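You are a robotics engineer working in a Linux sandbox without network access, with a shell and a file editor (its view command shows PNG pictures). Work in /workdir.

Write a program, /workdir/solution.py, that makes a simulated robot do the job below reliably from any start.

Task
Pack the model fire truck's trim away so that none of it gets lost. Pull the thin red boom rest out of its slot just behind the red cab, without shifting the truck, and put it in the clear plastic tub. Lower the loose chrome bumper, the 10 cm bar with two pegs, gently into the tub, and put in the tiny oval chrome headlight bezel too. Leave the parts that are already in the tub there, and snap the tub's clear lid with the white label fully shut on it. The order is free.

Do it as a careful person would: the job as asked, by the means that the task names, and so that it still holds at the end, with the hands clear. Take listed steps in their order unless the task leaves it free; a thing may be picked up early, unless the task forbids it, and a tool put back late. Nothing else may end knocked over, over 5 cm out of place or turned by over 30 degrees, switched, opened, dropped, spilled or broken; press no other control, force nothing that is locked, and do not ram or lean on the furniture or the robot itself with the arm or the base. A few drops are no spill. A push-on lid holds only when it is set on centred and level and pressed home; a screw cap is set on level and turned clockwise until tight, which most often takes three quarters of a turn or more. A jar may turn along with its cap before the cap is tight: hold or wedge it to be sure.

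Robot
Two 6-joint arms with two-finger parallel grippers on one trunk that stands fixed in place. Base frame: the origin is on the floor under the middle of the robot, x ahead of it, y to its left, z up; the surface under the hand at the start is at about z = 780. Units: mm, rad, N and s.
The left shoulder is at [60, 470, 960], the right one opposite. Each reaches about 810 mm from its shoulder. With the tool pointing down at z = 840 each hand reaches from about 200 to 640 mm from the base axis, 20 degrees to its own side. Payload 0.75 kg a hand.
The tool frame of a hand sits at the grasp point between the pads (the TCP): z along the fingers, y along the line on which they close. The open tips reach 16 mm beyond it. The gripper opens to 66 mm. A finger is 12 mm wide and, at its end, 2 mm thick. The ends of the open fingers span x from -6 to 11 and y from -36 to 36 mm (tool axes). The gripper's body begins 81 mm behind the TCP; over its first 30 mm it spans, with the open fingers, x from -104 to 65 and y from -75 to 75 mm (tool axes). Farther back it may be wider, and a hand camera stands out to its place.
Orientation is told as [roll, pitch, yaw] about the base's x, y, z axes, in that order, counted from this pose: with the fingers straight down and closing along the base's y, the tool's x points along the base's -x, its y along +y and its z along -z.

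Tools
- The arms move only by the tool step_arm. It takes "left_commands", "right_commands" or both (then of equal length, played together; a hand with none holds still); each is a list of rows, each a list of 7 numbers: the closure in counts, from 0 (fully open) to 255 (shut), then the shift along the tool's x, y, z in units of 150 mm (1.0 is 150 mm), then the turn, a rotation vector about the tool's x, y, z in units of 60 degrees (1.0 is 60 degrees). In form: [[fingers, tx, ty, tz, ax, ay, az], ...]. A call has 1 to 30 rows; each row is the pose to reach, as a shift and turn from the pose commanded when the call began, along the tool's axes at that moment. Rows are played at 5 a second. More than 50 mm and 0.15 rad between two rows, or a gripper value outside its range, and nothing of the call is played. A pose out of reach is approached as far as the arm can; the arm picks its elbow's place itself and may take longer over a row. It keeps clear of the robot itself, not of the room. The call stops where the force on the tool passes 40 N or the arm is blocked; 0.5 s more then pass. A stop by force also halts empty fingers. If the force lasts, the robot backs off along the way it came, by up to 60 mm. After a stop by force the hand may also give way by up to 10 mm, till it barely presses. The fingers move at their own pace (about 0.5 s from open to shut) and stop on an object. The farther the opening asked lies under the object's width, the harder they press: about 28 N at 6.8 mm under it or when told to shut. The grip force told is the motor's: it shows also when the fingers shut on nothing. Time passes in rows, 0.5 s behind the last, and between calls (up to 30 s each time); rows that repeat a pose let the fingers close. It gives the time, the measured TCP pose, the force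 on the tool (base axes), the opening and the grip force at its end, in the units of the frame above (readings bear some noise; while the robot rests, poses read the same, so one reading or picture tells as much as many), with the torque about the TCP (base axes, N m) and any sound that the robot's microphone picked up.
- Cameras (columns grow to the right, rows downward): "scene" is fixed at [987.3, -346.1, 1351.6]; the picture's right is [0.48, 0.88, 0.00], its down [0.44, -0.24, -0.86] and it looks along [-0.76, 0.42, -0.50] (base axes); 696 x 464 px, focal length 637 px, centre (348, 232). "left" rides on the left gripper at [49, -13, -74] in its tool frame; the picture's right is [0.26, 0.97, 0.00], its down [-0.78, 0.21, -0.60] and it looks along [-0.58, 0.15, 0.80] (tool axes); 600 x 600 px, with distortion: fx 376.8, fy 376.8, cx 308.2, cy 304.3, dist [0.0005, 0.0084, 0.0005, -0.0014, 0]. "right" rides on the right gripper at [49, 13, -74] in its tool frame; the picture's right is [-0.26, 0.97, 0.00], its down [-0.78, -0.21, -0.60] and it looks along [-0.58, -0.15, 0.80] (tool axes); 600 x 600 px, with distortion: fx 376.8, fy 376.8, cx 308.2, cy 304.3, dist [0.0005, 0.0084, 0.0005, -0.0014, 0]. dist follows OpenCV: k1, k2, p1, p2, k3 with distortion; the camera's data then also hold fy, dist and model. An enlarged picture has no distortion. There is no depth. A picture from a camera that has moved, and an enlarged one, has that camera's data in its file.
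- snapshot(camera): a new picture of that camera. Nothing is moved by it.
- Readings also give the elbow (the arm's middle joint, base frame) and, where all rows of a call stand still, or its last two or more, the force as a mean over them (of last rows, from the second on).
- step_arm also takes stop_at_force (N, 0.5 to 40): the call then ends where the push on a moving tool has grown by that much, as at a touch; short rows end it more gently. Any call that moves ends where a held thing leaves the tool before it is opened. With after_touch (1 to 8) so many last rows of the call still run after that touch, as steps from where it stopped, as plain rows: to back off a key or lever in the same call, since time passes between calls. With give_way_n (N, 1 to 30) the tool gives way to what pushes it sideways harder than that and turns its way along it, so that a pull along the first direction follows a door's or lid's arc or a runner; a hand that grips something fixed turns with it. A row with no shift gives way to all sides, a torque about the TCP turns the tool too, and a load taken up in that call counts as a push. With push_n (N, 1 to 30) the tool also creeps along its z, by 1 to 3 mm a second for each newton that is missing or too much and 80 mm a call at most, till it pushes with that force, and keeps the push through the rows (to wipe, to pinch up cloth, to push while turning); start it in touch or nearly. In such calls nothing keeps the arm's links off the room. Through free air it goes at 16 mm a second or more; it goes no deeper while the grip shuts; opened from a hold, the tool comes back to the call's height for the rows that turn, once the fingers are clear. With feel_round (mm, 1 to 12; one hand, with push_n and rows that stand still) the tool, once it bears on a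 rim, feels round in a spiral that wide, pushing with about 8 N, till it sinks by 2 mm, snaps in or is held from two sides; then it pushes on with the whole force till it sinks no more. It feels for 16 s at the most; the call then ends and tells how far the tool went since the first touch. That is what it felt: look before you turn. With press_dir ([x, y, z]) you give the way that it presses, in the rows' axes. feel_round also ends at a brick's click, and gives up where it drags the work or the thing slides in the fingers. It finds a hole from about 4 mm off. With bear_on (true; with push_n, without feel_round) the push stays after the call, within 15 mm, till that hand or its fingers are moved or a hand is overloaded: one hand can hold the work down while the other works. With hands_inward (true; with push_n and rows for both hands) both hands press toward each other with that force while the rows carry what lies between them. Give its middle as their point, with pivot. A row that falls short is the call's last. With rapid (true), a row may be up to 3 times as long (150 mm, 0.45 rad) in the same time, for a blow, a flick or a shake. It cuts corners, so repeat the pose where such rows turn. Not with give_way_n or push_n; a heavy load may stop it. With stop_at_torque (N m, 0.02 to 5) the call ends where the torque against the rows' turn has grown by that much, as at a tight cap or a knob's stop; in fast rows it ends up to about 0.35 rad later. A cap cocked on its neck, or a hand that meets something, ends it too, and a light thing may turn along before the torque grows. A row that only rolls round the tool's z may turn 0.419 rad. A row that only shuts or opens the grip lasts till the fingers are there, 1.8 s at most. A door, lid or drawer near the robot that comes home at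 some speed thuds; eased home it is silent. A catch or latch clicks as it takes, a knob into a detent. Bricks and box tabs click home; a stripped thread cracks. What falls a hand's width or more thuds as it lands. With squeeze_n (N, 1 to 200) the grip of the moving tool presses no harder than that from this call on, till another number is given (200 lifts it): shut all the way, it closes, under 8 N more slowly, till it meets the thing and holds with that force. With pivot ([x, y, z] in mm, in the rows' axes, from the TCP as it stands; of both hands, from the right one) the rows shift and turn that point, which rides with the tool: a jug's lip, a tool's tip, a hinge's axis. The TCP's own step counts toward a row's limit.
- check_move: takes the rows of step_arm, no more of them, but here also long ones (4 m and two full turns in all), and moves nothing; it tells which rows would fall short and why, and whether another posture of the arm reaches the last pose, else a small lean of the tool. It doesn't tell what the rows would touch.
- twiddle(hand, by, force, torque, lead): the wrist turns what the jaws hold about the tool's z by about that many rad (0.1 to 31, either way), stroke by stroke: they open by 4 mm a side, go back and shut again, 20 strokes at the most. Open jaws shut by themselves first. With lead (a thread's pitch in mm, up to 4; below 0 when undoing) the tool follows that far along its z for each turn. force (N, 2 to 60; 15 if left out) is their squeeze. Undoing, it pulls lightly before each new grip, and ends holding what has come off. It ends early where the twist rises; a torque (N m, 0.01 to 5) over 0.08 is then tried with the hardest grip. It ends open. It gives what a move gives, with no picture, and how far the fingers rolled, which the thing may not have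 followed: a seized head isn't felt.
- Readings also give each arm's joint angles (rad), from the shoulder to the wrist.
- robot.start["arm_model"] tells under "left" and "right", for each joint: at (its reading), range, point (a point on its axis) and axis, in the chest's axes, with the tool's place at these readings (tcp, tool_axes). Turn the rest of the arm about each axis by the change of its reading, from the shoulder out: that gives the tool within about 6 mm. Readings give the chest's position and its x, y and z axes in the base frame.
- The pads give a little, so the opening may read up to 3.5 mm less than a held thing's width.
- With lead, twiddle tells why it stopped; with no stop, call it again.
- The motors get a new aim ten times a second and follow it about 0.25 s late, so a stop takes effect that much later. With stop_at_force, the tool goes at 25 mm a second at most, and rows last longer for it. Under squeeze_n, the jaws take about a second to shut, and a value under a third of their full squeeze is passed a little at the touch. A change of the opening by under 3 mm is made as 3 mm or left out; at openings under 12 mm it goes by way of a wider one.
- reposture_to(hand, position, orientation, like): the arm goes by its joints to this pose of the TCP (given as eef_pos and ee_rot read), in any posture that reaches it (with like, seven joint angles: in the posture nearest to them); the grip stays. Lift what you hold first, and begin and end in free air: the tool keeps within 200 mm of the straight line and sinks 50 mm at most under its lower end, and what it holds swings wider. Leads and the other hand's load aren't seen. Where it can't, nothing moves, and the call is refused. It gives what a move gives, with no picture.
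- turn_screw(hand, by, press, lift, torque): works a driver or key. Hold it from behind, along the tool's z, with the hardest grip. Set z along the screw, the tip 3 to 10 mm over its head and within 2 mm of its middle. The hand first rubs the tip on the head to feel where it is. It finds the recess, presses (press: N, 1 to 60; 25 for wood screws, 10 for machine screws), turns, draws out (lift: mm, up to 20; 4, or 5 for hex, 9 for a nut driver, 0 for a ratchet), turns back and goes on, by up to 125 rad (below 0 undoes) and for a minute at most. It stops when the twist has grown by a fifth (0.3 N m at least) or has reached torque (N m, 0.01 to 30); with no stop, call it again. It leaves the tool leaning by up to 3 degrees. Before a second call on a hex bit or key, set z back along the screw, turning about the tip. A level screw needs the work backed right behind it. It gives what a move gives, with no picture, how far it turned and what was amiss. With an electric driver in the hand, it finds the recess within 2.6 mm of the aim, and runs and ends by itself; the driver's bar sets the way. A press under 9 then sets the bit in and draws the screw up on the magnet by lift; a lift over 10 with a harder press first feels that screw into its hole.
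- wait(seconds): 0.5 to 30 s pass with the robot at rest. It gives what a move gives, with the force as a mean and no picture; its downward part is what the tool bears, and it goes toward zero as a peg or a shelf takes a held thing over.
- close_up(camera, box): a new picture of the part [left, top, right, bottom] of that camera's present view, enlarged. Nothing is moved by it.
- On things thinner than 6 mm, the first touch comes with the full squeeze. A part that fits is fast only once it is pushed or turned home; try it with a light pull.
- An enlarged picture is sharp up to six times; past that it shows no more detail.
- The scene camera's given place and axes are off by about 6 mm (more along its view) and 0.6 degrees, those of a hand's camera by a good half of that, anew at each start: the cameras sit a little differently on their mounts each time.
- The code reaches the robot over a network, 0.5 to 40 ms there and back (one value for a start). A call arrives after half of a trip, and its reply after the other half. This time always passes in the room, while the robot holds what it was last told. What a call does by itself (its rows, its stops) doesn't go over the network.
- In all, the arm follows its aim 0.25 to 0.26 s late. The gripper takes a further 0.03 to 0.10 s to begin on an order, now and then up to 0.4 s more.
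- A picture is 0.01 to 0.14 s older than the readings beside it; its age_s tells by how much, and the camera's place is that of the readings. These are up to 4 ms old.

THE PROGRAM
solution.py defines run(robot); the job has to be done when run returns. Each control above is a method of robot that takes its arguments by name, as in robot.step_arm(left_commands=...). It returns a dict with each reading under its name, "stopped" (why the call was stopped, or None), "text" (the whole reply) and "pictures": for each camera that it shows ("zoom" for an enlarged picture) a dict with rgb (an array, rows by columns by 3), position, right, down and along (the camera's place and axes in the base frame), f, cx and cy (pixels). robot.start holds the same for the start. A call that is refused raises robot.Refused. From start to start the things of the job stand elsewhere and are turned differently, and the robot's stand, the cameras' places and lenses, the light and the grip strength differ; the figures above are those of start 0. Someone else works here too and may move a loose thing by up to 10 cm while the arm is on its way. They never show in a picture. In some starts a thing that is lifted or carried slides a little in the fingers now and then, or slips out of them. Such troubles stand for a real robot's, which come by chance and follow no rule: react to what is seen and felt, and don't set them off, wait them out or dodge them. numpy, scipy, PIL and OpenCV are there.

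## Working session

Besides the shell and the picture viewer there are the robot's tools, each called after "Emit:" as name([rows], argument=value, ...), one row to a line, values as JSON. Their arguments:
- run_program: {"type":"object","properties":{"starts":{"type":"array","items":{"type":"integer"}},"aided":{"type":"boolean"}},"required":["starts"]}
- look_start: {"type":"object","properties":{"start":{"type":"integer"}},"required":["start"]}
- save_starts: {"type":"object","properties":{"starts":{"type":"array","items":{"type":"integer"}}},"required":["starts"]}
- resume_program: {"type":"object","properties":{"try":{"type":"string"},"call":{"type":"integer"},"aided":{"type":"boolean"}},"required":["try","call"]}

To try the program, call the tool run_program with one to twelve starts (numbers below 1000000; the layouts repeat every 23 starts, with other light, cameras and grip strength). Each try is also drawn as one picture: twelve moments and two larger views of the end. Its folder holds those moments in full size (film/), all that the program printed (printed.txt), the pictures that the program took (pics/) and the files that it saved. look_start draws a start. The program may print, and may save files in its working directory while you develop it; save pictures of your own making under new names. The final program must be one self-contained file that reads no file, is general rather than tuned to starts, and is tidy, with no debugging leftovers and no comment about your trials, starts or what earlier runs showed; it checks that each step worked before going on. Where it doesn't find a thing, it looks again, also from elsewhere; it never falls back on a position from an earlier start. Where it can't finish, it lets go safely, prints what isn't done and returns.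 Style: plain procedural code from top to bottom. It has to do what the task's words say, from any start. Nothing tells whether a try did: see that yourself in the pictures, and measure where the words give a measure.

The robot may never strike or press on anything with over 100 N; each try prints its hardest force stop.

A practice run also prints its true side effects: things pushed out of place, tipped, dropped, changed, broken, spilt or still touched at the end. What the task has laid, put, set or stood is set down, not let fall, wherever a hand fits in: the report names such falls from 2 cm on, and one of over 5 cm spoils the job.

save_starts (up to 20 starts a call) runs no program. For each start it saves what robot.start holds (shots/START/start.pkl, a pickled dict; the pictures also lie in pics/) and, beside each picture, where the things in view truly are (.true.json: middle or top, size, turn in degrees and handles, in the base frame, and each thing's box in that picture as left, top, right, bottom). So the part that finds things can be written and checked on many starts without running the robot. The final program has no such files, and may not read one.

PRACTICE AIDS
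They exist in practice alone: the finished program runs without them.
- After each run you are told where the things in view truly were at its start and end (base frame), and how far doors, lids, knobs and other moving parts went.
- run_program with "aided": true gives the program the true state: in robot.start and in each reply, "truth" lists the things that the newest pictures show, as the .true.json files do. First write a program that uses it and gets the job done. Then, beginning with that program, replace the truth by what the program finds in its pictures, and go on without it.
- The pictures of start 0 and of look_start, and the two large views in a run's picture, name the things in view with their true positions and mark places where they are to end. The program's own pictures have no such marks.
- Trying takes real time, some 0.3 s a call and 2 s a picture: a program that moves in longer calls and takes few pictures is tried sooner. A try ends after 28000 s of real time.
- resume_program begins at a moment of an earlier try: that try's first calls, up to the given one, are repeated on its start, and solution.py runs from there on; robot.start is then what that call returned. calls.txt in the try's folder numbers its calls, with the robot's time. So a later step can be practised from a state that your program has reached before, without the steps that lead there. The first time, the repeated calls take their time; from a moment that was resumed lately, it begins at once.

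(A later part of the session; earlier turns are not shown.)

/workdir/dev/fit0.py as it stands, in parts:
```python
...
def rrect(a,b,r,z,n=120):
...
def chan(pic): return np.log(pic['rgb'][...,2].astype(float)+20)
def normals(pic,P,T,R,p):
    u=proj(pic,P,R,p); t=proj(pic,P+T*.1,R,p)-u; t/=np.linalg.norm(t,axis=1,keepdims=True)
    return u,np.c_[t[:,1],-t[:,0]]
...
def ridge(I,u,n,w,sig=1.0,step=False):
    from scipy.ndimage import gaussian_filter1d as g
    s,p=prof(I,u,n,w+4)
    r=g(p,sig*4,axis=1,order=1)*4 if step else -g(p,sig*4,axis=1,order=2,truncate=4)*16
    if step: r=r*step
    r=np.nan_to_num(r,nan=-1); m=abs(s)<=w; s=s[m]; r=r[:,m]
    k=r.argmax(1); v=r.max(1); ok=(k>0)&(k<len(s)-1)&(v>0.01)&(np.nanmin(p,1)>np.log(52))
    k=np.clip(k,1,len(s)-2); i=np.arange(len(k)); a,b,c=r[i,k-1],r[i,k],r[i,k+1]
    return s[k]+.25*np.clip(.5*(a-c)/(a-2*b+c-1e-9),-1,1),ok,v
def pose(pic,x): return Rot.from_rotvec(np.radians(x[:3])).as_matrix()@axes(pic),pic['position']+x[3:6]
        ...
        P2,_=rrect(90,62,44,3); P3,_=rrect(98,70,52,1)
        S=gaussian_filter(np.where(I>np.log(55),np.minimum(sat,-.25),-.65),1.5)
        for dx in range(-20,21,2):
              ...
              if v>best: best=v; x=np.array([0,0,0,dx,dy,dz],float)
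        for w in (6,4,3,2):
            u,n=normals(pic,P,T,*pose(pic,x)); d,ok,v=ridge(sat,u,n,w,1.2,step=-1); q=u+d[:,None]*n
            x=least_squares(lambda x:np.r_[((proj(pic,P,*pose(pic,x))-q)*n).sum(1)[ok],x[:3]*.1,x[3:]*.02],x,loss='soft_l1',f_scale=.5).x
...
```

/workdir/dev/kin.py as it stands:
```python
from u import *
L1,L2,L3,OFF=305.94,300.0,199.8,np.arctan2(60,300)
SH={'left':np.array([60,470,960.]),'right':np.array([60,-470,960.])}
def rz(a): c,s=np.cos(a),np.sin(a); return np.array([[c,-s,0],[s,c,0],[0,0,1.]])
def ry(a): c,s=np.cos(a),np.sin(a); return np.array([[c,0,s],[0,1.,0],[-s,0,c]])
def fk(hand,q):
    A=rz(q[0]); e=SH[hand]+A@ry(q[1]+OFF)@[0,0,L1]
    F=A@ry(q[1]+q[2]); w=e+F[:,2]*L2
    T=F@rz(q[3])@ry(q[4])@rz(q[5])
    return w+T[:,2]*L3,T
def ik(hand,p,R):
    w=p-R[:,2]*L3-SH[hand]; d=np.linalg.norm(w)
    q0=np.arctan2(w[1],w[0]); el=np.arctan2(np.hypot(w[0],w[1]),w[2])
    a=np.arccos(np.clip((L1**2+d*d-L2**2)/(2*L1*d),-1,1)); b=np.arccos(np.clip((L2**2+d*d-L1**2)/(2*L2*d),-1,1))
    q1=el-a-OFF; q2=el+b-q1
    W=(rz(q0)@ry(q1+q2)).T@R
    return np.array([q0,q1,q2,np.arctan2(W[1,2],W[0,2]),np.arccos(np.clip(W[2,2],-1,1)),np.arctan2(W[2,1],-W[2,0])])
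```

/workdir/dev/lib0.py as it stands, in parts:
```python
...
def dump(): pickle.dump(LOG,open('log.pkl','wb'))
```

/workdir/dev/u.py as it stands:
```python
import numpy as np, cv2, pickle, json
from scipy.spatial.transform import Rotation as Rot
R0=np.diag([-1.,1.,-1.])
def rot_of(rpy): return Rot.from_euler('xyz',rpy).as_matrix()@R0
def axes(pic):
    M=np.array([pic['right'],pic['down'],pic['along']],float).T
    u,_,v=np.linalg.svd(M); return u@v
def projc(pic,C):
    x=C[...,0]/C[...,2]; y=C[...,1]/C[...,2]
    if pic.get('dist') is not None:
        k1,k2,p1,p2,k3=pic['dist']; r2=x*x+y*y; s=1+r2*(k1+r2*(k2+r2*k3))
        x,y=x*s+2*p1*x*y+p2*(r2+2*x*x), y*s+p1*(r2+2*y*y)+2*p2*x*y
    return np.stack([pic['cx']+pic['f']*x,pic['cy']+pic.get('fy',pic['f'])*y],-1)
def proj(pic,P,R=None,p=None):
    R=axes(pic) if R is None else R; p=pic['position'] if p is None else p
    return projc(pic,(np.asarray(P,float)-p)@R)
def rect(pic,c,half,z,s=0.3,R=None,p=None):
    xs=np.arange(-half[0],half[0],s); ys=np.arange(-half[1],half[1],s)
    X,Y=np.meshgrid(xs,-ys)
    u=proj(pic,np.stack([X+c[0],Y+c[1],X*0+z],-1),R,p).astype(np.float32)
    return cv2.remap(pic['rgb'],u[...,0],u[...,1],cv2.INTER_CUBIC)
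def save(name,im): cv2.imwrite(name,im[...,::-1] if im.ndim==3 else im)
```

View /workdir/dev/m1.png

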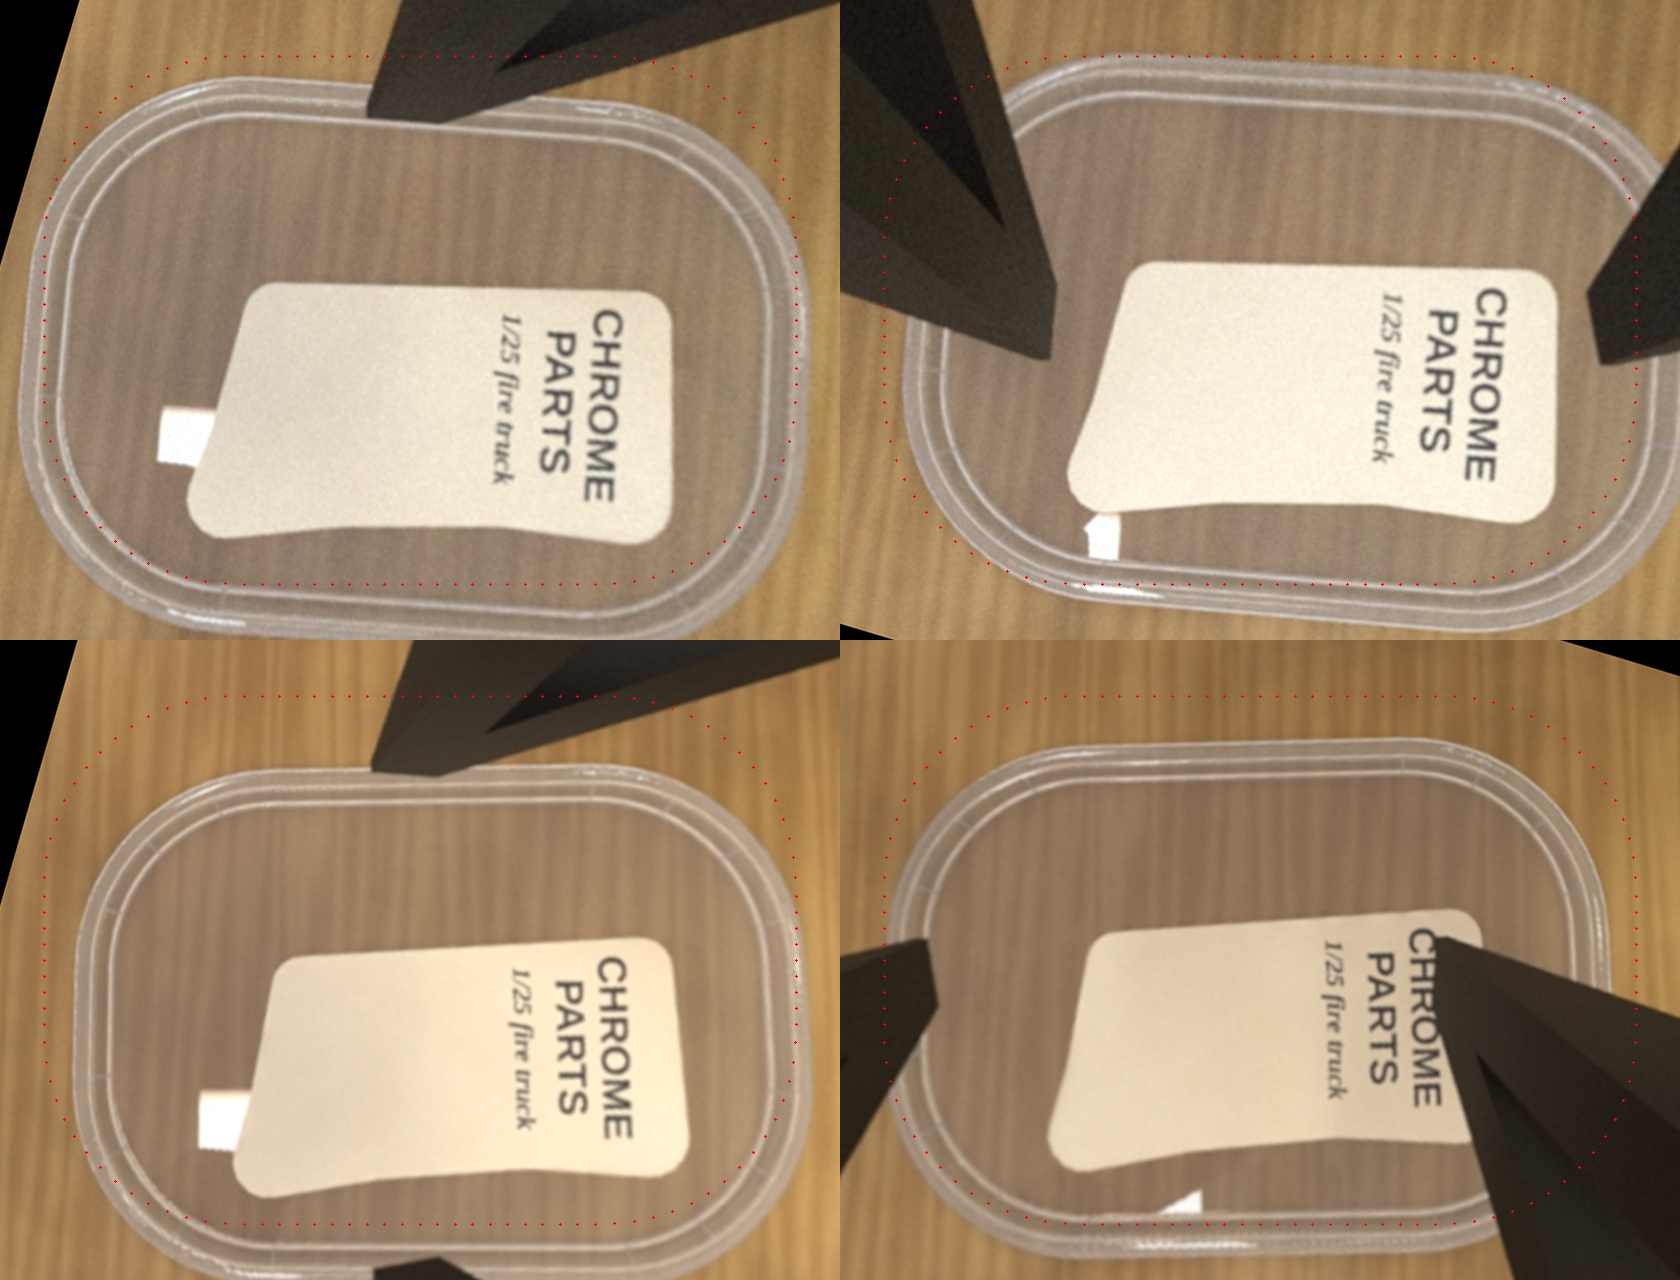

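```bash
cd /workdir/dev; sed -i 's/&(np.nanmin(p,1)>np.log(52))/\&np.isfinite(p).all(1)/; s/^def chan(pic).*/def dark(pic): return cv2.dilate((cv2.GaussianBlur(pic["rgb"],(0,0),1).max(2)<75).astype(np.uint8),np.ones((5,5)))>0\ndef chan(pic): return np.where(dark(pic),np.nan,np.log(pic["rgb"][...,2].astype(float)+20))/' fit0.py
sed -i 's/S=gaussian_filter(np.where(I>np.log(55),np.minimum(sat,-.25),-.65),1.5)/S=gaussian_filter(np.where(np.isfinite(I),np.minimum(sat,-.25),-.65),1.5); sat=sat+I*0/; s/for w in (6,4,3,2):/for w in (10,8,6,4,3,2):/' fit0.py
python3 fit0.py
```

```text
[330, -100, 1000] [-6.27  5.79  3.72 27.42 55.24 32.17] 107
[380, -100, 950] [-1.36  0.54  3.92  4.55 28.73 12.72] 95
[380, -150, 900] [-5.07  5.37  1.2  23.02 29.83 -1.82] 83
[380, -150, 900] [-5.88  1.63  4.27  0.32 32.73  7.08] 74
[380, -150, 900] [  5.86   2.3    4.25   0.53 -19.41   3.24] 86
[380, -150, 900] [-4.46  2.81  1.14 19.22 24.1  -2.46] 79
[380, -150, 900] [-3.06  1.04  1.22 12.81 13.13  2.69] 67
[380, -150, 900] [  0.89  -1.34   4.51 -10.95   1.22   9.21] 79
[330, -100, 1000] [-1.49  6.86  0.25 11.43 42.   55.1 ] 111
[380, -100, 950] [-0.22  2.02  0.21  1.89 32.42 28.32] 95
[380, -150, 900] [-0.52  2.48 -0.73  4.22 22.57 20.77] 90
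[380, -150, 900] [ 12.05   4.04   4.91   4.97 -33.09  11.73] 57
[380, -150, 900] [ 3.61  6.1   0.78  9.06 -4.01 11.99] 68
[380, -150, 900] [-2.56 -0.36 -1.53 -0.41 29.16 18.15] 86
[380, -150, 900] [-1.14 -0.73 -1.48  2.62 17.5  22.75] 86
[380, -150, 900] [ 23.03  -0.59  -0.03 -15.31 -76.27  -3.11] 68
```

View /workdir/dev/m1.png

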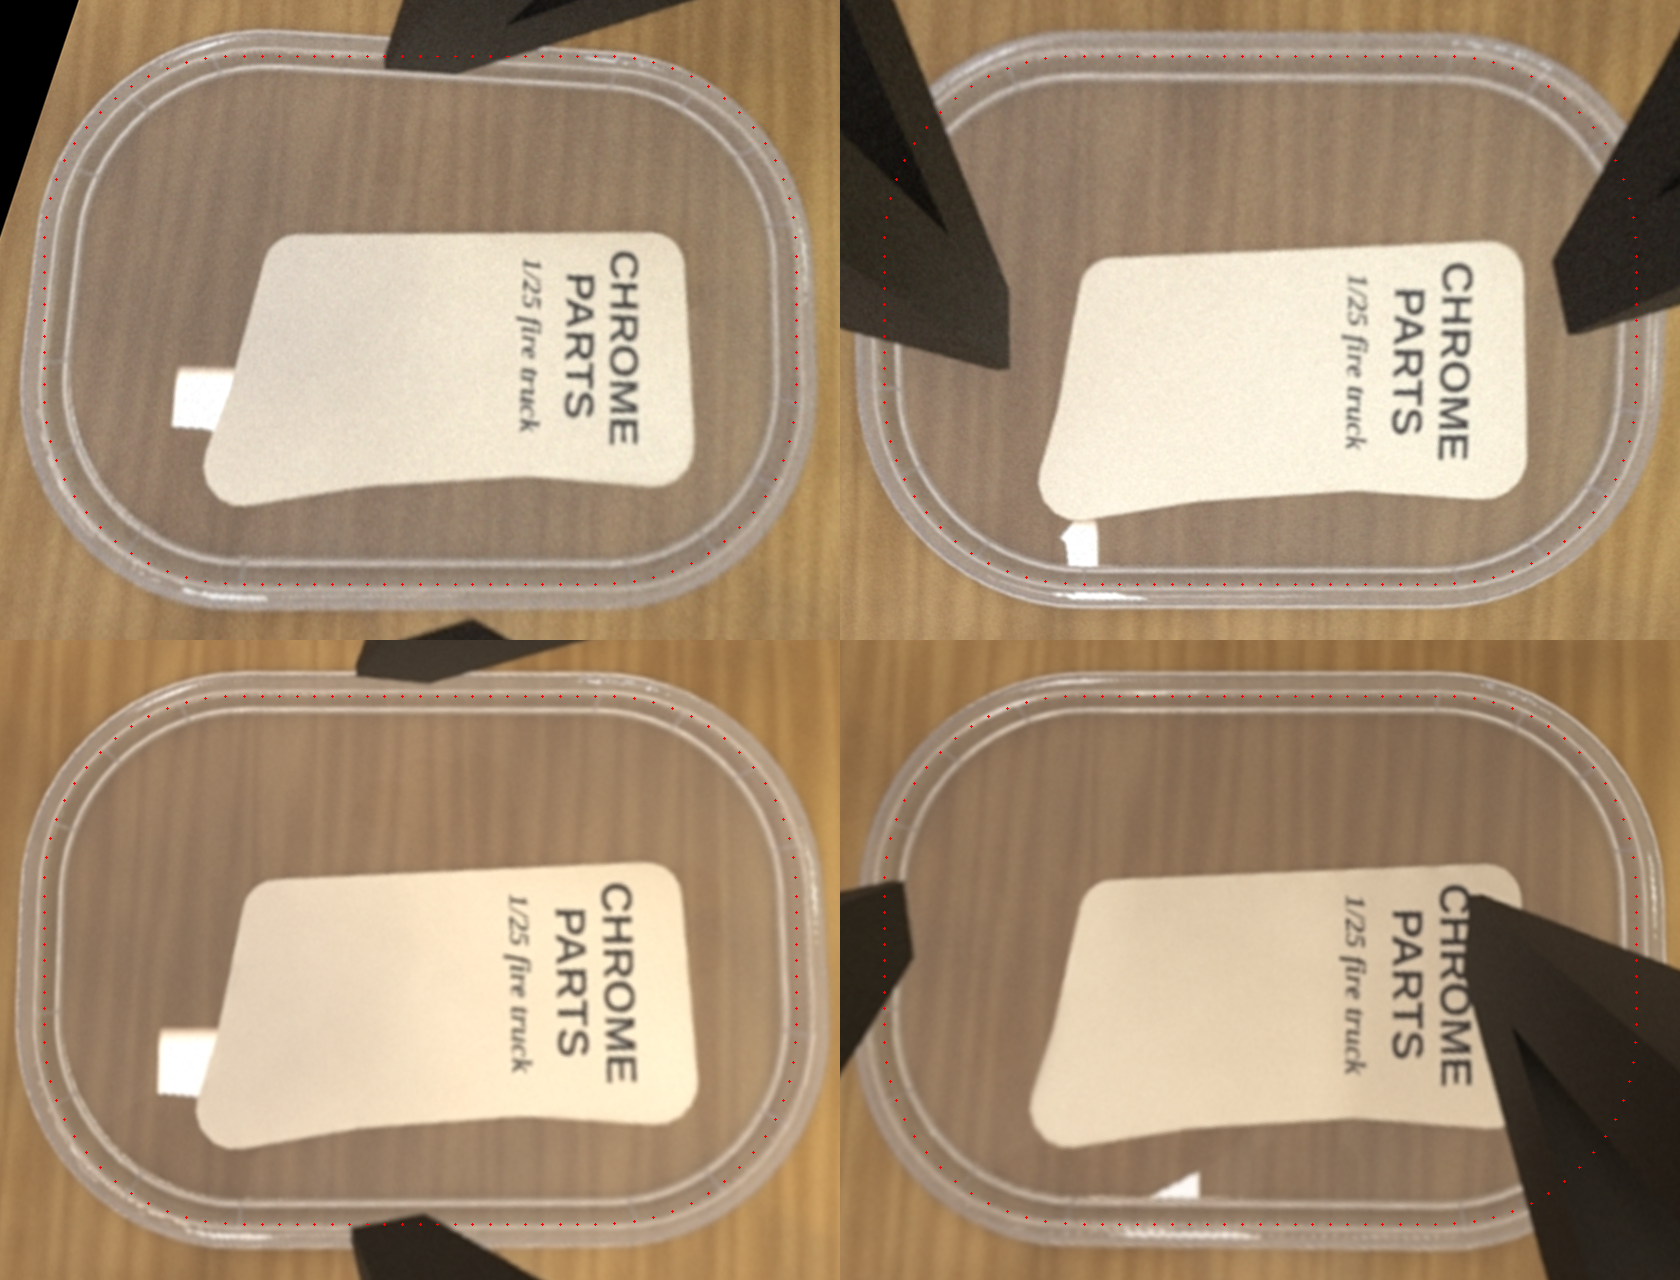

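```bash
cd /workdir/dev; sed -i 's/step=-1); q/step=1); q/' fit0.py; python3 fit0.py
cat > fit1.py <<'E'
from fit0 import *
views=[]
for s in [5,18]:
    L=pickle.load(open(f'../runs/005_start{s}/log.pkl','rb')); views+=[r for r in L[1:9]]
X=pickle.load(open('X0.pkl','rb')); C=np.array([380,-150,780.])
use=[1,2,3,4,5,6,7,9,10,11,12,13,14,15]
pics=[views[i]['pictures']['right'] for i in use]; X=np.array([X[i] for i in use]); Is=[chan(p) for p in pics]
sh=np.array([[84,56,38,1.0],[88.7,60.7,43,6.0],[93.6,65.6,48,0.5]])
for it in range(6):
    obs=[]
    for pic,x,I in zip(pics,X,Is):
        o=[]
        for k in range(3):
            P,T=rrect(*sh[k]); u,n=normals(pic,P+C,T,*pose(pic,x)); d,ok,v=ridge(I,u,n,3 if it<3 else 2,1.0); o.append((u+d[:,None]*n,n,ok))
        obs.append(o)
    def f(z,det=False):
        s=z[:12].reshape(3,4); Xs=z[12:].reshape(-1,6); out=[]; Ps=[rrect(*a)[0]+C for a in s]; per=[[],[],[]]
        for pic,x,o in zip(pics,Xs,obs):
            R,p=pose(pic,x)
            for k in range(3):
                q,n,ok=o[k]; e=((proj(pic,Ps[k],R,p)-q)*n).sum(1)[ok]; out.append(e*(1,1,.3)[k]); per[k].append(e)
        if det: return [(np.median(abs(np.concatenate(a))),len(np.concatenate(a))) for a in per]
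        return np.concatenate(out+[[(s[2,0]-93.6)*100,(s[0,3]-1)*100]])
    z=least_squares(f,np.r_[sh.ravel(),X.ravel()],loss='soft_l1',f_scale=.3,max_nfev=8).x
    sh=z[:12].reshape(3,4); X=z[12:].reshape(-1,6); print(sh.ravel(),f(z,True))
for i,x,pic in zip(use,X,pics):
    r=views[i]; R,p=pose(pic,x); D=R@axes(pic).T; tcp=np.array(r['right_eef_pos'])
    print(r['tag'],np.round(np.degrees(r['right_ee_rot'])),'rot',x[:3],'cam',x[3:],'tcp err',p+D@(tcp-pic['position'])-tcp)
pickle.dump((use,X,sh),open('X1.pkl','wb'))
E
python3 fit1.py
```

```text
[330, -100, 1000] [  3.74  -0.23   4.76   0.87 -15.29  -3.13] 116
[380, -100, 950] [ 4.2  -1.12  4.12 -4.38 -8.42 -5.07] 103
[380, -150, 900] [ 3.5  -1.58  4.32 -6.3  -3.66 -7.27] 84
[380, -150, 900] [  5.12   2.97   3.63   7.88 -10.3   -7.81] 81
[380, -150, 900] [-12.72   2.79   4.02   0.31  50.35 -13.26] 81
[380, -150, 900] [ 3.22 -2.22  3.72 -3.04 -5.76 -6.53] 76
[380, -150, 900] [ 16.45  -2.86   3.7   -1.79 -58.95 -11.91] 82
[380, -150, 900] [ 1.3  -0.44  4.52  1.78 -1.53 -7.83] 73
[330, -100, 1000] [  5.45   2.5    0.82  -3.59 -11.4    9.08] 108
[380, -100, 950] [ 6.07  1.91  0.42  0.16 -9.46 10.88] 103
[380, -150, 900] [ 6.02  1.44 -0.53  0.27 -5.58  8.73] 92
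[380, -150, 900] [ 6.29  1.07  0.3  -8.13 -9.94  0.98] 82
[380, -150, 900] [-11.16   3.61  -0.67  -1.38  51.69  -3.9 ] 81
[380, -150, 900] [ 6.19  0.57 -1.28  3.96 -8.56 10.14] 76
[380, -150, 900] [  5.53   1.93  -1.35  11.67 -11.79   8.47] 81
[380, -150, 900] [  4.32  -0.66   0.44 -14.3   -2.71   4.19] 82
[84.91 56.94 42.72  1.   87.61 59.98 41.88  7.66 93.6  65.46 50.95  2.37] [(np.float64(0.2649941896710851), 1243), (np.float64(0.7027410155360692), 1073), (np.float64(0.44301304424576937), 1204)]
[85.22 57.24 43.35  1.   87.86 60.11 45.77  7.75 93.6  65.58 51.31  2.85] [(np.float64(0.14494068967071191), 1359), (np.float64(0.29698951522617145), 1111), (np.float64(0.2637594023257662), 1242)]
[85.27 57.27 43.39  1.   88.17 60.27 46.56  7.32 93.6  65.6  51.23  2.9 ] [(np.float64(0.13378472648976333), 1365), (np.float64(0.14046565594432925), 1265), (np.float64(0.2748606130218466), 1251)]
[85.1  57.19 43.42  1.   88.07 60.18 46.51  7.07 93.6  65.62 51.58  2.53] [(np.float64(0.09342584090028022), 1320), (np.float64(0.11573433646838309), 1258), (np.float64(0.1943307526710525), 1204)]
[85.07 57.19 43.42  1.   88.06 60.18 46.5   7.01 93.6  65.64 51.55  2.45] [(np.float64(0.07932282446797526), 1320), (np.float64(0.10814971478394791), 1281), (np.float64(0.19593418980217653), 1239)]
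[85.07 57.2  43.46  1.   88.07 60.19 46.51  6.99 93.6  65.64 51.63  2.46] [(np.float64(0.07222521833204748), 1315), (np.float64(0.10722114290943259), 1283), (np.float64(0.19498961051773456), 1237)]
[380, -100, 950] [ 0. 20.  0.] rot [ 3.27 -0.23  4.16] cam [-0.   -3.83 -5.71] tcp err [ 1.08  2.68 -6.2 ]
[380, -150, 900] [-1. 22. -0.] rot [ 3.11 -0.32  4.03] cam [-0.71 -2.31 -6.55] tcp err [ 0.62  3.74 -7.09]
[380, -150, 900] [ 0. 20. 45.] rot [2.56 1.08 4.24] cam [-0.38 -1.42 -7.61] tcp err [-2.59  4.09 -7.68]
[380, -150, 900] [ 1. 21. 90.] rot [-7.71  1.86  3.65] cam [-2.43 32.44 -9.77] tcp err [ -6.07  21.09 -11.69]
[380, -150, 900] [ -1.  21. -45.] rot [ 2.21 -1.5   3.85] cam [-0.26 -1.96 -5.71] tcp err [ 3.59  1.76 -6.47]
[380, -150, 900] [ -2.  20. -90.] rot [ 0.52 -1.94  3.84] cam [-0.73 -0.84 -5.36] tcp err [ 3.65 -0.9  -5.99]
[380, -150, 900] [ 0.  0. -0.] rot [ 1.29 -0.47  4.6 ] cam [ 0.84 -1.55 -6.15] tcp err [ 2.3   4.07 -6.  ]
[380, -100, 950] [ 0. 20.  0.] rot [5.22 2.5  0.43] cam [ 3.33 -5.2  10.08] tcp err [-0.42  2.92  8.59]
[380, -150, 900] [-1. 22. -0.] rot [ 4.94  1.84 -0.6 ] cam [ 2.25 -1.44  8.64] tcp err [-0.66  5.95  7.3 ]
[380, -150, 900] [ 1. 20. 45.] rot [ 4.45  2.83 -0.04] cam [-0.44 -2.4   4.31] tcp err [-4.73  4.36  4.06]
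[380, -150, 900] [ 1. 21. 90.] rot [-0.42  1.93 -0.95] cam [-7.92 12.14  0.08] tcp err [-10.55  11.34  -0.39]
[380, -150, 900] [ -1.  21. -45.] rot [ 4.42  1.16 -1.18] cam [ 6.52 -1.64 10.65] tcp err [4.34 5.04 9.05]
[380, -150, 900] [ -2.  20. -90.] rot [ 3.52  0.62 -1.38] cam [ 6.68 -3.84  9.31] tcp err [5.32 1.87 8.44]
[380, -150, 900] [ 0.  0. -0.] rot [ 3.88  2.   -0.36] cam [-0.94 -0.56  7.21] tcp err [-3.64  4.27  4.93]
```

```bash
cd /workdir/dev; cat > t3.py <<'E'
from fit0 import *
import kin
np.set_printoptions(precision=4)
D=[]
for f in ['005_start5','005_start18','006_start18']:
    for r in pickle.load(open(f'../runs/{f}/log.pkl','rb')):
        if 'right_joint angles' in r: D.append((np.delete(r['right_joint angles'],2),np.array(r['right_eef_pos']),rot_of(r['right_ee_rot'])))
def f(z):
    kin.L1,kin.L2,kin.L3,kin.OFF=z[:4]; o=[]
    for q,p,R in D:
        a,b=kin.fk('right',q); o.append(np.r_[a+z[4:7]-p,Rot.from_matrix(b@R.T).as_rotvec()*200])
    return np.concatenate(o)
z0=np.array([305.94,300,199.8,.1974,0,0,0]); print(np.abs(f(z0)).reshape(-1,6).mean(0)); s=least_squares(f,z0); print(s.x,s.fun.reshape(-1,6).std(0))
print(np.array([d[0] for d in D[40:50]]))
# tub model
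np.set_printoptions(precision=2)
views=[]
for s in [5,18]:
    L=pickle.load(open(f'../runs/005_start{s}/log.pkl','rb')); views+=[r for r in L[1:9]]
    if s==5: extra=[L[i] for i in (10,11,12)]
    else: extra+=[L[i] for i in (10,11,12)]
use,X,_=pickle.load(open('X1.pkl','rb')); X=dict(zip(use,X))
C=np.array([380,30,780.])
pics=[views[1]['pictures']['right'],views[9]['pictures']['right']]+[r['pictures']['right'] for r in extra]
X=np.array([X[1],X[9]]+[X[7]]*3+[X[15]]*3); Is=[chan(p) for p in pics]
sh=np.array([[91,63,49,49.],[83,55,42,1]])
for it in range(9):
    obs=[]
    for pic,x,I in zip(pics,X,Is):
        o=[]
        for k in range(2):
            P,T=rrect(*sh[k]); u,n=normals(pic,P+C,T,*pose(pic,x)); d,ok,v=ridge(I,u,n,[14,12,10,8,6,4,3,2,2][it],1.5); o.append((u+d[:,None]*n,n,ok))
        obs.append(o)
    def f(z,det=False):
        s=z[:8].reshape(2,4); Xs=z[8:].reshape(-1,6); out=[]; Ps=[rrect(*a)[0]+C for a in s]; per=[[],[]]
        for pic,x,o in zip(pics,Xs,obs):
            R,p=pose(pic,x)
            for k in range(2):
                q,n,ok=o[k]; e=((proj(pic,Ps[k],R,p)-q)*n).sum(1)[ok]; out.append(e); per[k].append(e)
        if det: return [(np.median(abs(np.concatenate(a))),len(np.concatenate(a))) for a in per]
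        return np.concatenate(out+[[(s[0,0]-91)*100,(s[1,3]-1)*100],(Xs-X).ravel()*.1])
    z=least_squares(f,np.r_[sh.ravel(),X.ravel()],loss='cauchy',f_scale=max(.3,3-it*.5),max_nfev=12).x
    sh=z[:8].reshape(2,4); X=z[8:].reshape(-1,6); print(sh.ravel(),f(z,True))
print(X)
E
python3 t3.py
```

```text
[0.3017 0.2869 0.3423 0.1387 0.1844 0.2136]
[305.7998 299.8771 199.6184   0.1962   0.0939   0.1054  -0.0438] [0.2676 0.2585 0.3133 0.1855 0.1973 0.1954]
[[0.792 0.407 1.588 0.075 1.237 0.686]
 [0.791 0.407 1.593 0.075 1.237 0.682]
 [0.759 0.407 1.58  0.091 1.244 0.639]
 [0.745 0.37  1.651 0.08  1.197 0.637]
 [0.703 0.335 1.717 0.084 1.164 0.637]
 [0.705 0.333 1.693 0.084 1.175 0.641]
 [0.705 0.333 1.665 0.073 1.187 0.653]
 [0.721 0.375 1.621 0.059 1.206 0.686]
 [0.721 0.517 1.468 0.133 1.281 0.688]
 [0.723 0.517 1.468 0.138 1.281 0.693]]
[91.   63.04 48.79 49.08 82.07 53.56 40.02  1.  ] [(np.float64(0.30923185587390084), 412), (np.float64(0.3121276459329154), 580)]
[91.   62.51 48.9  48.92 81.78 53.2  38.84  1.  ] [(np.float64(0.18003326402201494), 458), (np.float64(0.3830933689021376), 614)]
[91.   62.52 48.9  48.96 81.8  53.25 38.99  1.  ] [(np.float64(0.17213605376911054), 465), (np.float64(0.3586109101713969), 616)]
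[91.   62.65 48.96 48.96 81.79 53.39 39.23  1.  ] [(np.float64(0.14313347398561832), 477), (np.float64(0.27797255073836225), 616)]
[91.   62.84 49.09 49.07 81.83 53.64 39.61  1.  ] [(np.float64(0.09294464760133994), 481), (np.float64(0.17144607006158064), 624)]
[91.   63.05 49.22 49.18 81.87 53.9  40.03  1.  ] [(np.float64(0.05774803913887924), 492), (np.float64(0.06427641698889724), 611)]
[91.   63.12 49.26 49.22 81.89 53.99 40.15  1.  ] [(np.float64(0.05460110796817838), 499), (np.float64(0.051136623583298964), 603)]
[91.   63.15 49.28 49.24 81.89 54.03 40.21  1.  ] [(np.float64(0.06091132498074809), 505), (np.float64(0.054750605050462225), 584)]
[91.   63.15 49.28 49.24 81.89 54.03 40.21  1.  ] [(np.float64(0.06112675604399464), 505), (np.float64(0.05448885422321405), 585)]
[[-1.05  0.27  4.98  8.39  7.06 24.61]
 [ 5.07  2.07  0.46  0.76 -4.08  9.34]
 [ 1.42 -0.17  4.74  0.87 -2.13 -4.41]
 [ 1.72  0.46  4.71  1.66  0.06 -5.92]
 [ 1.56  0.43  4.59  0.16  1.47 -6.93]
 [ 3.8   2.73  1.04 -0.47 -3.21  9.01]
 [ 3.82  3.01  0.71 -0.15 -4.36  4.98]
 [ 3.73  2.7   0.11 -0.63 -4.73  2.41]]
```

```bash
mkdir -p /workdir/src; cd /workdir/src; cat > 10_geom.py <<'E'
from types import SimpleNamespace

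import cv2
import numpy as np
from scipy import fft, ndimage
from scipy.optimize import least_squares
from scipy.spatial.transform import Rotation

# ---------------------------------------------------------------- geometry
# Lengths are in mm and angles in rad. A pose is a 4 x 4 matrix in the base frame.

DEG = np.pi / 180
UP = np.array([0.0, 0.0, 1.0])
TABLE = 780.0
TOOL_DOWN = np.diag([-1.0, 1.0, -1.0])
TIP = 16.0                      # fingertips beyond the TCP
FULL_OPENING = 66.0
SHOULDER = {"left": np.array([60.0, 470.0, 960.0]), "right": np.array([60.0, -470.0, 960.0])}
OTHER = {"left": "right", "right": "left"}
UPPER_ARM, FOREARM, HAND_LENGTH, ELBOW_OFFSET = 305.8, 299.9, 199.6, 0.1962


def rot_x(a):
    c, s = np.cos(a), np.sin(a)
    return np.array([[1, 0, 0], [0, c, -s], [0, s, c]])


def rot_y(a):
    c, s = np.cos(a), np.sin(a)
    return np.array([[c, 0, s], [0, 1, 0], [-s, 0, c]])


def rot_z(a):
    c, s = np.cos(a), np.sin(a)
    return np.array([[c, -s, 0], [s, c, 0], [0, 0, 1]])


def rot_of(vector):
    return cv2.Rodrigues(np.asarray(vector, float))[0]


def vector_of(rotation):
    return Rotation.from_matrix(rotation).as_rotvec()


def unit(v):
    return v / np.linalg.norm(v, axis=-1, keepdims=True)


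def wrap(a, period=2 * np.pi):
    return (a + period / 2) % period - period / 2


def pose(rotation, position):
    result = np.eye(4)
    result[:3, :3], result[:3, 3] = rotation, position
    return result


def flat_pose(x, y, yaw, z=TABLE):
    return pose(rot_z(yaw), (x, y, z))


def inverse(frame):
    return pose(frame[:3, :3].T, -frame[:3, :3].T @ frame[:3, 3])


def apply(frame, points):
    return np.asarray(points, float) @ frame[:3, :3].T + frame[:3, 3]


def shifted(frame, shift):
    return pose(frame[:3, :3], frame[:3, 3] + shift)


def nudged(frame, change):
    """The pose turned about its own origin by change[:3] and shifted by change[3:] (base axes)."""
    return pose(rot_of(change[:3]) @ frame[:3, :3], frame[:3, 3] + change[3:6])


def difference(a, b):
    """The change that nudges pose b into pose a."""
    return np.r_[vector_of(a[:3, :3] @ b[:3, :3].T), a[:3, 3] - b[:3, 3]]


def yaw_of(frame):
    return np.arctan2(frame[1, 0], frame[0, 0])


def tilt_of(frame):
    return np.arccos(np.clip(frame[2, 2], -1, 1))


def forward_kinematics(hand, q):
    waist = rot_z(q[0])
    forearm = waist @ rot_y(q[1] + q[2])
    tool = forearm @ rot_z(q[3]) @ rot_y(q[4]) @ rot_z(q[5])
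    elbow = SHOULDER[hand] + (waist @ rot_y(q[1] + ELBOW_OFFSET))[:, 2] * UPPER_ARM
    return pose(tool, elbow + forearm[:, 2] * FOREARM + tool[:, 2] * HAND_LENGTH)


def wrist_of(hand, tool):
    """The wrist's place as seen from the shoulder."""
    return tool[:3, 3] - tool[:3, 2] * HAND_LENGTH - SHOULDER[hand]


def inverse_kinematics(hand, tool):
    wrist = wrist_of(hand, tool)
    span = min(np.linalg.norm(wrist), UPPER_ARM + FOREARM - 0.3)
    lean = np.arctan2(np.hypot(wrist[0], wrist[1]), wrist[2])
    above = np.arccos(np.clip((UPPER_ARM ** 2 + span ** 2 - FOREARM ** 2) / (2 * UPPER_ARM * span), -1, 1))
    below = np.arccos(np.clip((FOREARM ** 2 + span ** 2 - UPPER_ARM ** 2) / (2 * FOREARM * span), -1, 1))
    waist, shoulder = np.arctan2(wrist[1], wrist[0]), lean - above - ELBOW_OFFSET
    rest = (rot_z(waist) @ rot_y(lean + below)).T @ tool[:3, :3]
    return np.array([waist, shoulder, lean + below - shoulder, np.arctan2(rest[1, 2], rest[0, 2]),
                     np.arccos(np.clip(rest[2, 2], -1, 1)), np.arctan2(rest[2, 1], -rest[2, 0])])


def reachable(hand, tool, span=592.0):
    """Whether the arm reaches this pose with room to spare in every joint."""
    q = inverse_kinematics(hand, tool)
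    return bool(250 < np.linalg.norm(wrist_of(hand, tool)) < span and q[1] < 1.15
                and abs(q[3]) < 1.9 and 0.3 < q[4] < 2.08 and abs(q[5]) < 2.85)
E
cat > /workdir/dev/fingers.py <<'E'
from u import *
ims=[]
for h in ['left','right']:
    acc=0
    for s in range(40):
        pic=pickle.load(open(f'../shots/{s}/start.pkl','rb'))['pictures'][h]
        acc=acc+(pic['rgb'].max(2)<70)/40
        if s<4:
            d=pickle.load(open(f'../shots/{s}/start.pkl','rb')); R=rot_of(d[h+'_ee_rot']); p=np.array(d[h+'_eef_pos'])
            print(h,s,pic['f'],pic['fy'],pic['cx'],pic['cy'],pic['dist'],np.round(R.T@(pic['position']-p),2),np.round(R.T@axes(pic),4).T.tolist())
    ims.append((acc*255).astype(np.uint8))
L=pickle.load(open('../runs/006_start18/log.pkl','rb'))
f=[r['pictures']['right']['rgb'] for r in L if r['tag']=='f']
g=lambda im:(255*(im/255.)**.5).astype(np.uint8)
save('m1.png',np.vstack([np.hstack([np.dstack([ims[0]]*3),np.dstack([ims[1]]*3)]),np.hstack([g(f[2]),g(f[4])])]))
E
cd /workdir/dev; python3 fingers.py
```

```text
left 0 376.8 376.8 308.2 304.3 [ 0.0005  0.0084  0.0005 -0.0014  0.    ] [ 48.85 -13.52 -74.73] [[0.2565, 0.9665, -0.0004], [-0.7761, 0.2057, -0.5961], [-0.5761, 0.1532, 0.8029]]
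left 1 376.8 376.8 308.2 304.3 [ 0.0005  0.0084  0.0005 -0.0014  0.    ] [ 48.2  -13.37 -74.66] [[0.2562, 0.9666, 0.0002], [-0.7758, 0.2058, -0.5965], [-0.5766, 0.1527, 0.8026]]
left 2 376.8 376.8 308.2 304.3 [ 0.0005  0.0084  0.0005 -0.0014  0.    ] [ 48.09 -13.03 -74.49] [[0.2564, 0.9666, 0.0007], [-0.7752, 0.2061, -0.5972], [-0.5773, 0.1526, 0.8021]]
left 3 376.8 376.8 308.2 304.3 [ 0.0005  0.0084  0.0005 -0.0014  0.    ] [ 48.36 -12.23 -74.65] [[0.2571, 0.9664, -0.0008], [-0.7762, 0.206, -0.5959], [-0.5757, 0.1538, 0.803]]
right 0 376.8 376.8 308.2 304.3 [ 0.0005  0.0084  0.0005 -0.0014  0.    ] [ 49.12  12.38 -74.55] [[-0.2561, 0.9666, 0.0001], [-0.7769, -0.2058, -0.5951], [-0.5752, -0.1525, 0.8037]]
right 1 376.8 376.8 308.2 304.3 [ 0.0005  0.0084  0.0005 -0.0014  0.    ] [ 48.53  12.38 -74.62] [[-0.2557, 0.9667, -0.0002], [-0.7766, -0.2055, -0.5955], [-0.5758, -0.1522, 0.8033]]
right 2 376.8 376.8 308.2 304.3 [ 0.0005  0.0084  0.0005 -0.0014  0.    ] [ 47.99  12.43 -74.67] [[-0.2551, 0.9669, -0.0003], [-0.7758, -0.2049, -0.5968], [-0.5771, -0.152, 0.8024]]
right 3 376.8 376.8 308.2 304.3 [ 0.0005  0.0084  0.0005 -0.0014  0.    ] [ 48.29  13.6  -74.43] [[-0.2544, 0.9671, 0.0005], [-0.7764, -0.2039, -0.5964], [-0.5767, -0.1521, 0.8027]]
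```

View /workdir/dev/m1.png

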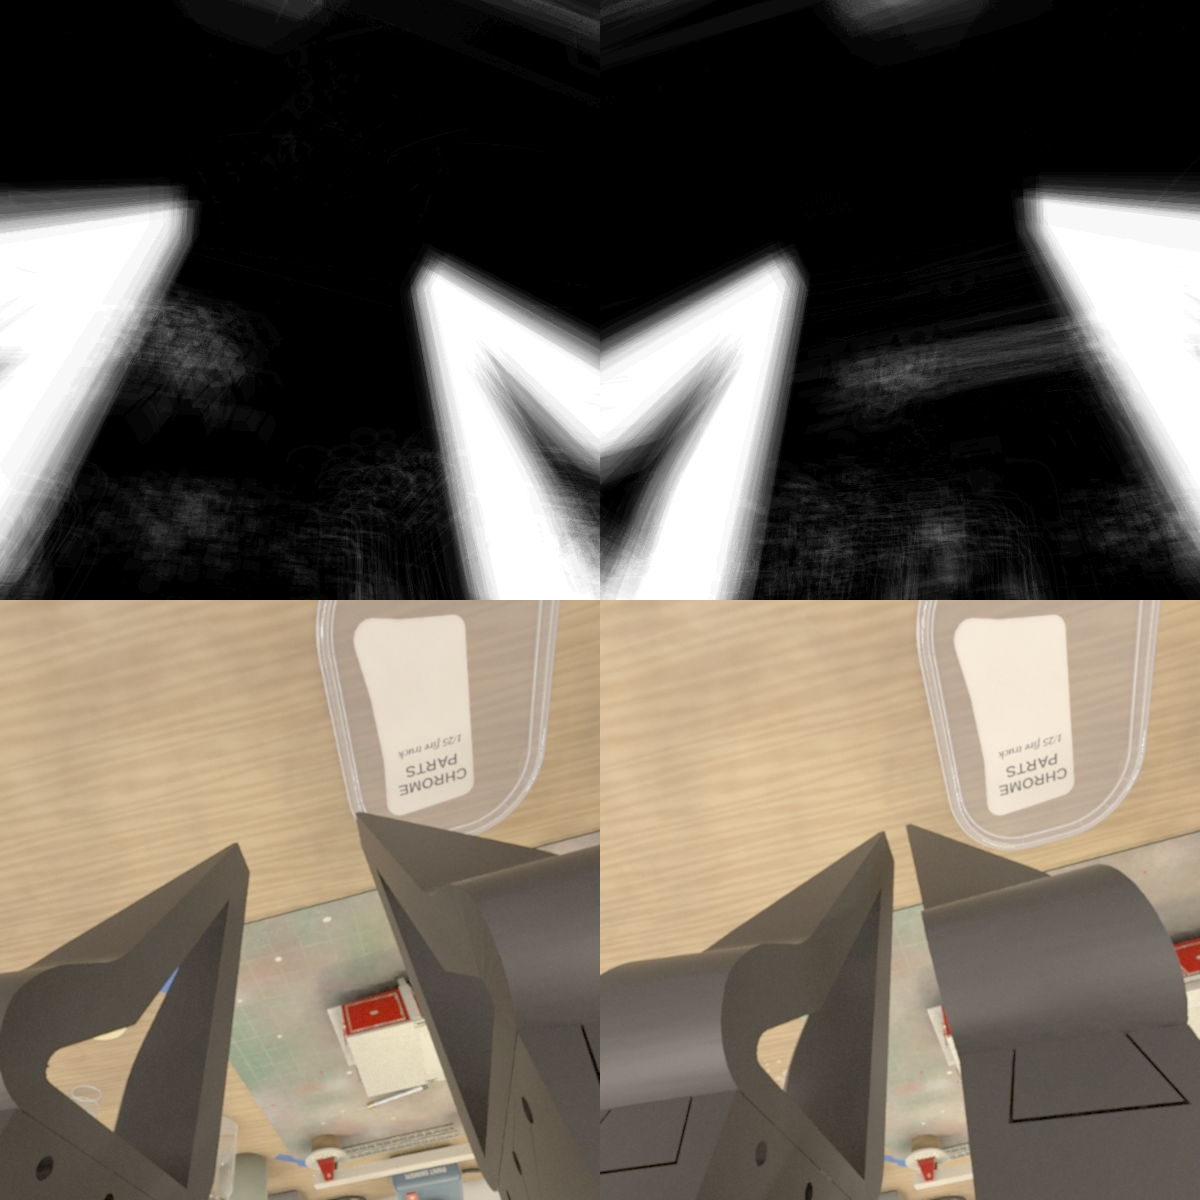

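```bash
cd /workdir/dev; cat > fing2.py <<'E'
from fit0 import *
MOUNT={}
for h,sg in [('right',1),('left',-1)]:
    M=np.array([[-0.2555*sg,0.9668,0],[-0.7765,-0.2053*sg,-0.5960],[-0.5762,-0.1523*sg,0.8030]]).T
    u,_,v=np.linalg.svd(M); MOUNT[h]=(u@v,np.array([48.5,12.9*sg,-74.6]))
# exact nominal mount from resting readings
acc=[]
for f in ['005_start5','005_start18']:
    for r in pickle.load(open(f'../runs/{f}/log.pkl','rb'))[1:-1]:
        pic=r['pictures']['right']; R=rot_of(r['right_ee_rot']); acc.append(np.r_[R.T@(pic['position']-r['right_eef_pos']),(R.T@axes(pic)).T.ravel()])
np.set_printoptions(precision=4); print(np.median(acc,0),np.std(acc,0)); np.set_printoptions(precision=2)
data=[]
for s in range(40):
    d=pickle.load(open(f'../shots/{s}/start.pkl','rb'))
    for h in ['left','right']: data.append((h,d['pictures'][h],66.,len(data)))
L=pickle.load(open('../runs/006_start18/log.pkl','rb'))
k=[i for i,dd in enumerate(data)][18*2+1]
for r,w in zip([r for r in L if r['tag']=='fz'],[66,49.4,32.9,16.3,6.2]): data.append(('right',r['pictures']['zoom'],w,k))
def edges(g,w):
    xa,xb,zt,t,cx,dx,dy,y0=g; P=[];T=[];S=[]
    for sg in (1,-1):
        y=w/2+y0
        for a,b,fr,pol in [((xa,y+t,zt),(dx,y+dy,-20),np.linspace(.06,.8,14),1),((xa,y,zt),(xb,y,zt),np.linspace(.2,.8,6),-1),((xb,y,zt),(cx,y,-20),np.linspace(.06,.9,14),-1),((xa,y+t,zt),(xa,y,zt),np.array([.5]),-1)]:
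            a=np.array(a)*[1,sg,1]; b=np.array(b)*[1,sg,1]
            P.append(a+fr[:,None]*(b-a)); T.append(np.tile((b-a)/np.linalg.norm(b-a),(len(fr),1))*pol*sg)
    return np.vstack(P),np.vstack(T)
def cam(h,x):
    R,p=MOUNT[h]; return Rot.from_rotvec(np.radians(x[:3])).as_matrix()@R,p+x[3:]
Is=[np.minimum(d[1]['rgb'].max(2),150).astype(float)/100 for d in data]
g=np.array([7,-5,17,2,-20,20,20,0.]); X=np.zeros((80,6))
from scipy.sparse import lil_matrix
for it,w in enumerate([22,16,10,6,4,3,3]):
    obs=[]
    for (h,pic,wd,k),I in zip(data,Is):
        P,T=edges(g,wd); u,n=normals(pic,P,T,*cam(h,X[k])); d,ok,v=ridge(I,u,n,w,1.0,step=-1); ok&=v>.08
        if wd<60: ok[20:35]=False; ok[55:]=False; ok[7:14]=False; ok[42:49]=False
        if wd<40: ok[14:20]=False
        obs.append((u+d[:,None]*n,n,ok))
    def f(z,det=False):
        g=z[:8]; X=z[8:].reshape(-1,6); out=[]; E={wd:edges(g,wd)[0] for wd in set(d[2] for d in data)}
        for (h,pic,wd,k),(q,n,ok) in zip(data,obs):
            out.append(((proj(pic,E[wd],*cam(h,X[k]))-q)*n).sum(1)*ok)
        if det: return np.array(out)
        return np.concatenate(out+[(X/[.3,.3,.3,2.5,2.5,2.5]).ravel()*.3])
    S=lil_matrix((len(data)*70+480,8+480),dtype=int); S[:len(data)*70,:8]=1
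    for i,d in enumerate(data): S[i*70:i*70+70,8+d[3]*6:14+d[3]*6]=1
    for i in range(480): S[len(data)*70+i,8+i]=1
    z=least_squares(f,np.r_[g,X.ravel()],loss='soft_l1',f_scale=.5,max_nfev=15,jac_sparsity=S,x_scale='jac').x
    g=z[:8]; X=z[8:].reshape(-1,6); e=f(z,True); print(g,np.median(abs(e[e!=0])),(e!=0).mean(),X.mean(0),X.std(0))
print(np.median(e,0)); print(X[37],X[11]); print(e[-5:,:20])
E
python3 fing2.py
```

```text
[ 48.6309  12.9505 -74.5198  -0.2559   0.9667  -0.0005  -0.7758  -0.2055  -0.5966  -0.5769  -0.1521   0.8026] [0.5694 0.5814 0.2398 0.0007 0.0002 0.0009 0.0005 0.0009 0.0008 0.0007 0.0007 0.0006]
[  6.73  -5.14  16.39   1.   -20.02  20.1   21.3   -0.  ] 1.8753226513817902 0.05226890756302521 [ 0.09  0.07  0.02 -0.16 -0.49 -0.08] [0.34 0.34 0.19 1.62 1.45 2.34]
[  6.72  -5.15  16.4    0.82 -19.98  20.13  21.54  -0.  ] 1.659099990699302 0.05243697478991596 [ 0.1   0.06  0.01 -0.15 -0.52 -0.03] [0.4  0.37 0.23 1.77 1.87 2.34]
[  6.71  -5.16  16.36   0.54 -19.97  20.16  21.71  -0.01] 1.3955245804861962 0.04739495798319328 [ 0.11  0.07  0.02 -0.11 -0.57 -0.03] [0.44 0.36 0.25 1.81 1.9  2.39]
[  6.52  -5.2   15.94  -1.02 -20.    20.37  23.28  -0.01] 0.8184228711148862 0.043697478991596636 [ 0.09  0.06  0.02 -0.1  -0.71 -0.05] [0.46 0.29 0.29 1.84 2.41 2.38]
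[  6.52  -5.25  15.94  -1.68 -19.94  20.41  23.58  -0.01] 0.5933392654059936 0.043697478991596636 [ 0.1   0.07  0.02 -0.11 -0.55  0.01] [0.46 0.25 0.29 1.79 1.81 2.29]
[  6.51  -5.8   16.    -4.31 -19.54  20.44  23.24  -0.01] 0.40192642966522873 0.03865546218487395 [ 0.09  0.05  0.02 -0.1  -0.46  0.05] [0.36 0.21 0.28 1.76 1.69 1.98]
[  6.54  -6.09  16.16  -9.22 -19.3   20.5   22.15  -0.02] 0.4263644065123686 0.037142857142857144 [ 0.06  0.05  0.01 -0.1  -0.39  0.1 ] [0.27 0.18 0.3  1.72 1.72 1.52]
[0. 0. 0. 0. 0. 0. 0. 0. 0. 0. 0. 0. 0. 0. 0. 0. 0. 0. 0. 0. 0. 0. 0. 0. 0. 0. 0. 0. 0. 0. 0. 0. 0. 0. 0. 0. 0. 0. 0. 0. 0. 0. 0. 0. 0. 0. 0. 0. 0. 0. 0. 0. 0. 0. 0. 0. 0. 0. 0. 0. 0. 0. 0. 0. 0. 0.
 0. 0. 0. 0.]
[-0.03 -0.19  0.03 -3.15  0.93 -1.24] [-0.07  0.01 -0.08  0.86  1.47 -0.37]
[[-0.    1.54 -0.54  1.16 -0.   -0.79 -0.    0.    0.    0.    0.    0.    0.    0.    0.    0.   -0.    0.    0.    0.  ]
 [-0.   -0.   -0.    0.    0.51 -0.   -1.93 -0.   -0.   -0.    0.    0.    0.    0.    0.   -0.    0.   -0.    0.    0.  ]
 [ 0.    0.   -0.    0.    0.    0.   -0.   -0.   -0.   -0.   -0.   -0.    0.   -0.    0.    0.   -0.    0.    0.    0.  ]
 [-0.   -0.    0.    0.   -0.   -0.   -0.   -0.   -0.   -0.   -0.   -0.   -0.    0.    0.    0.    0.    0.    0.   -0.  ]
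 [ 0.    0.   -0.   -0.   -0.   -0.   -0.   -0.   -0.   -0.   -0.   -0.   -0.   -0.    0.   -0.   -0.   -0.    0.    0.  ]]
```

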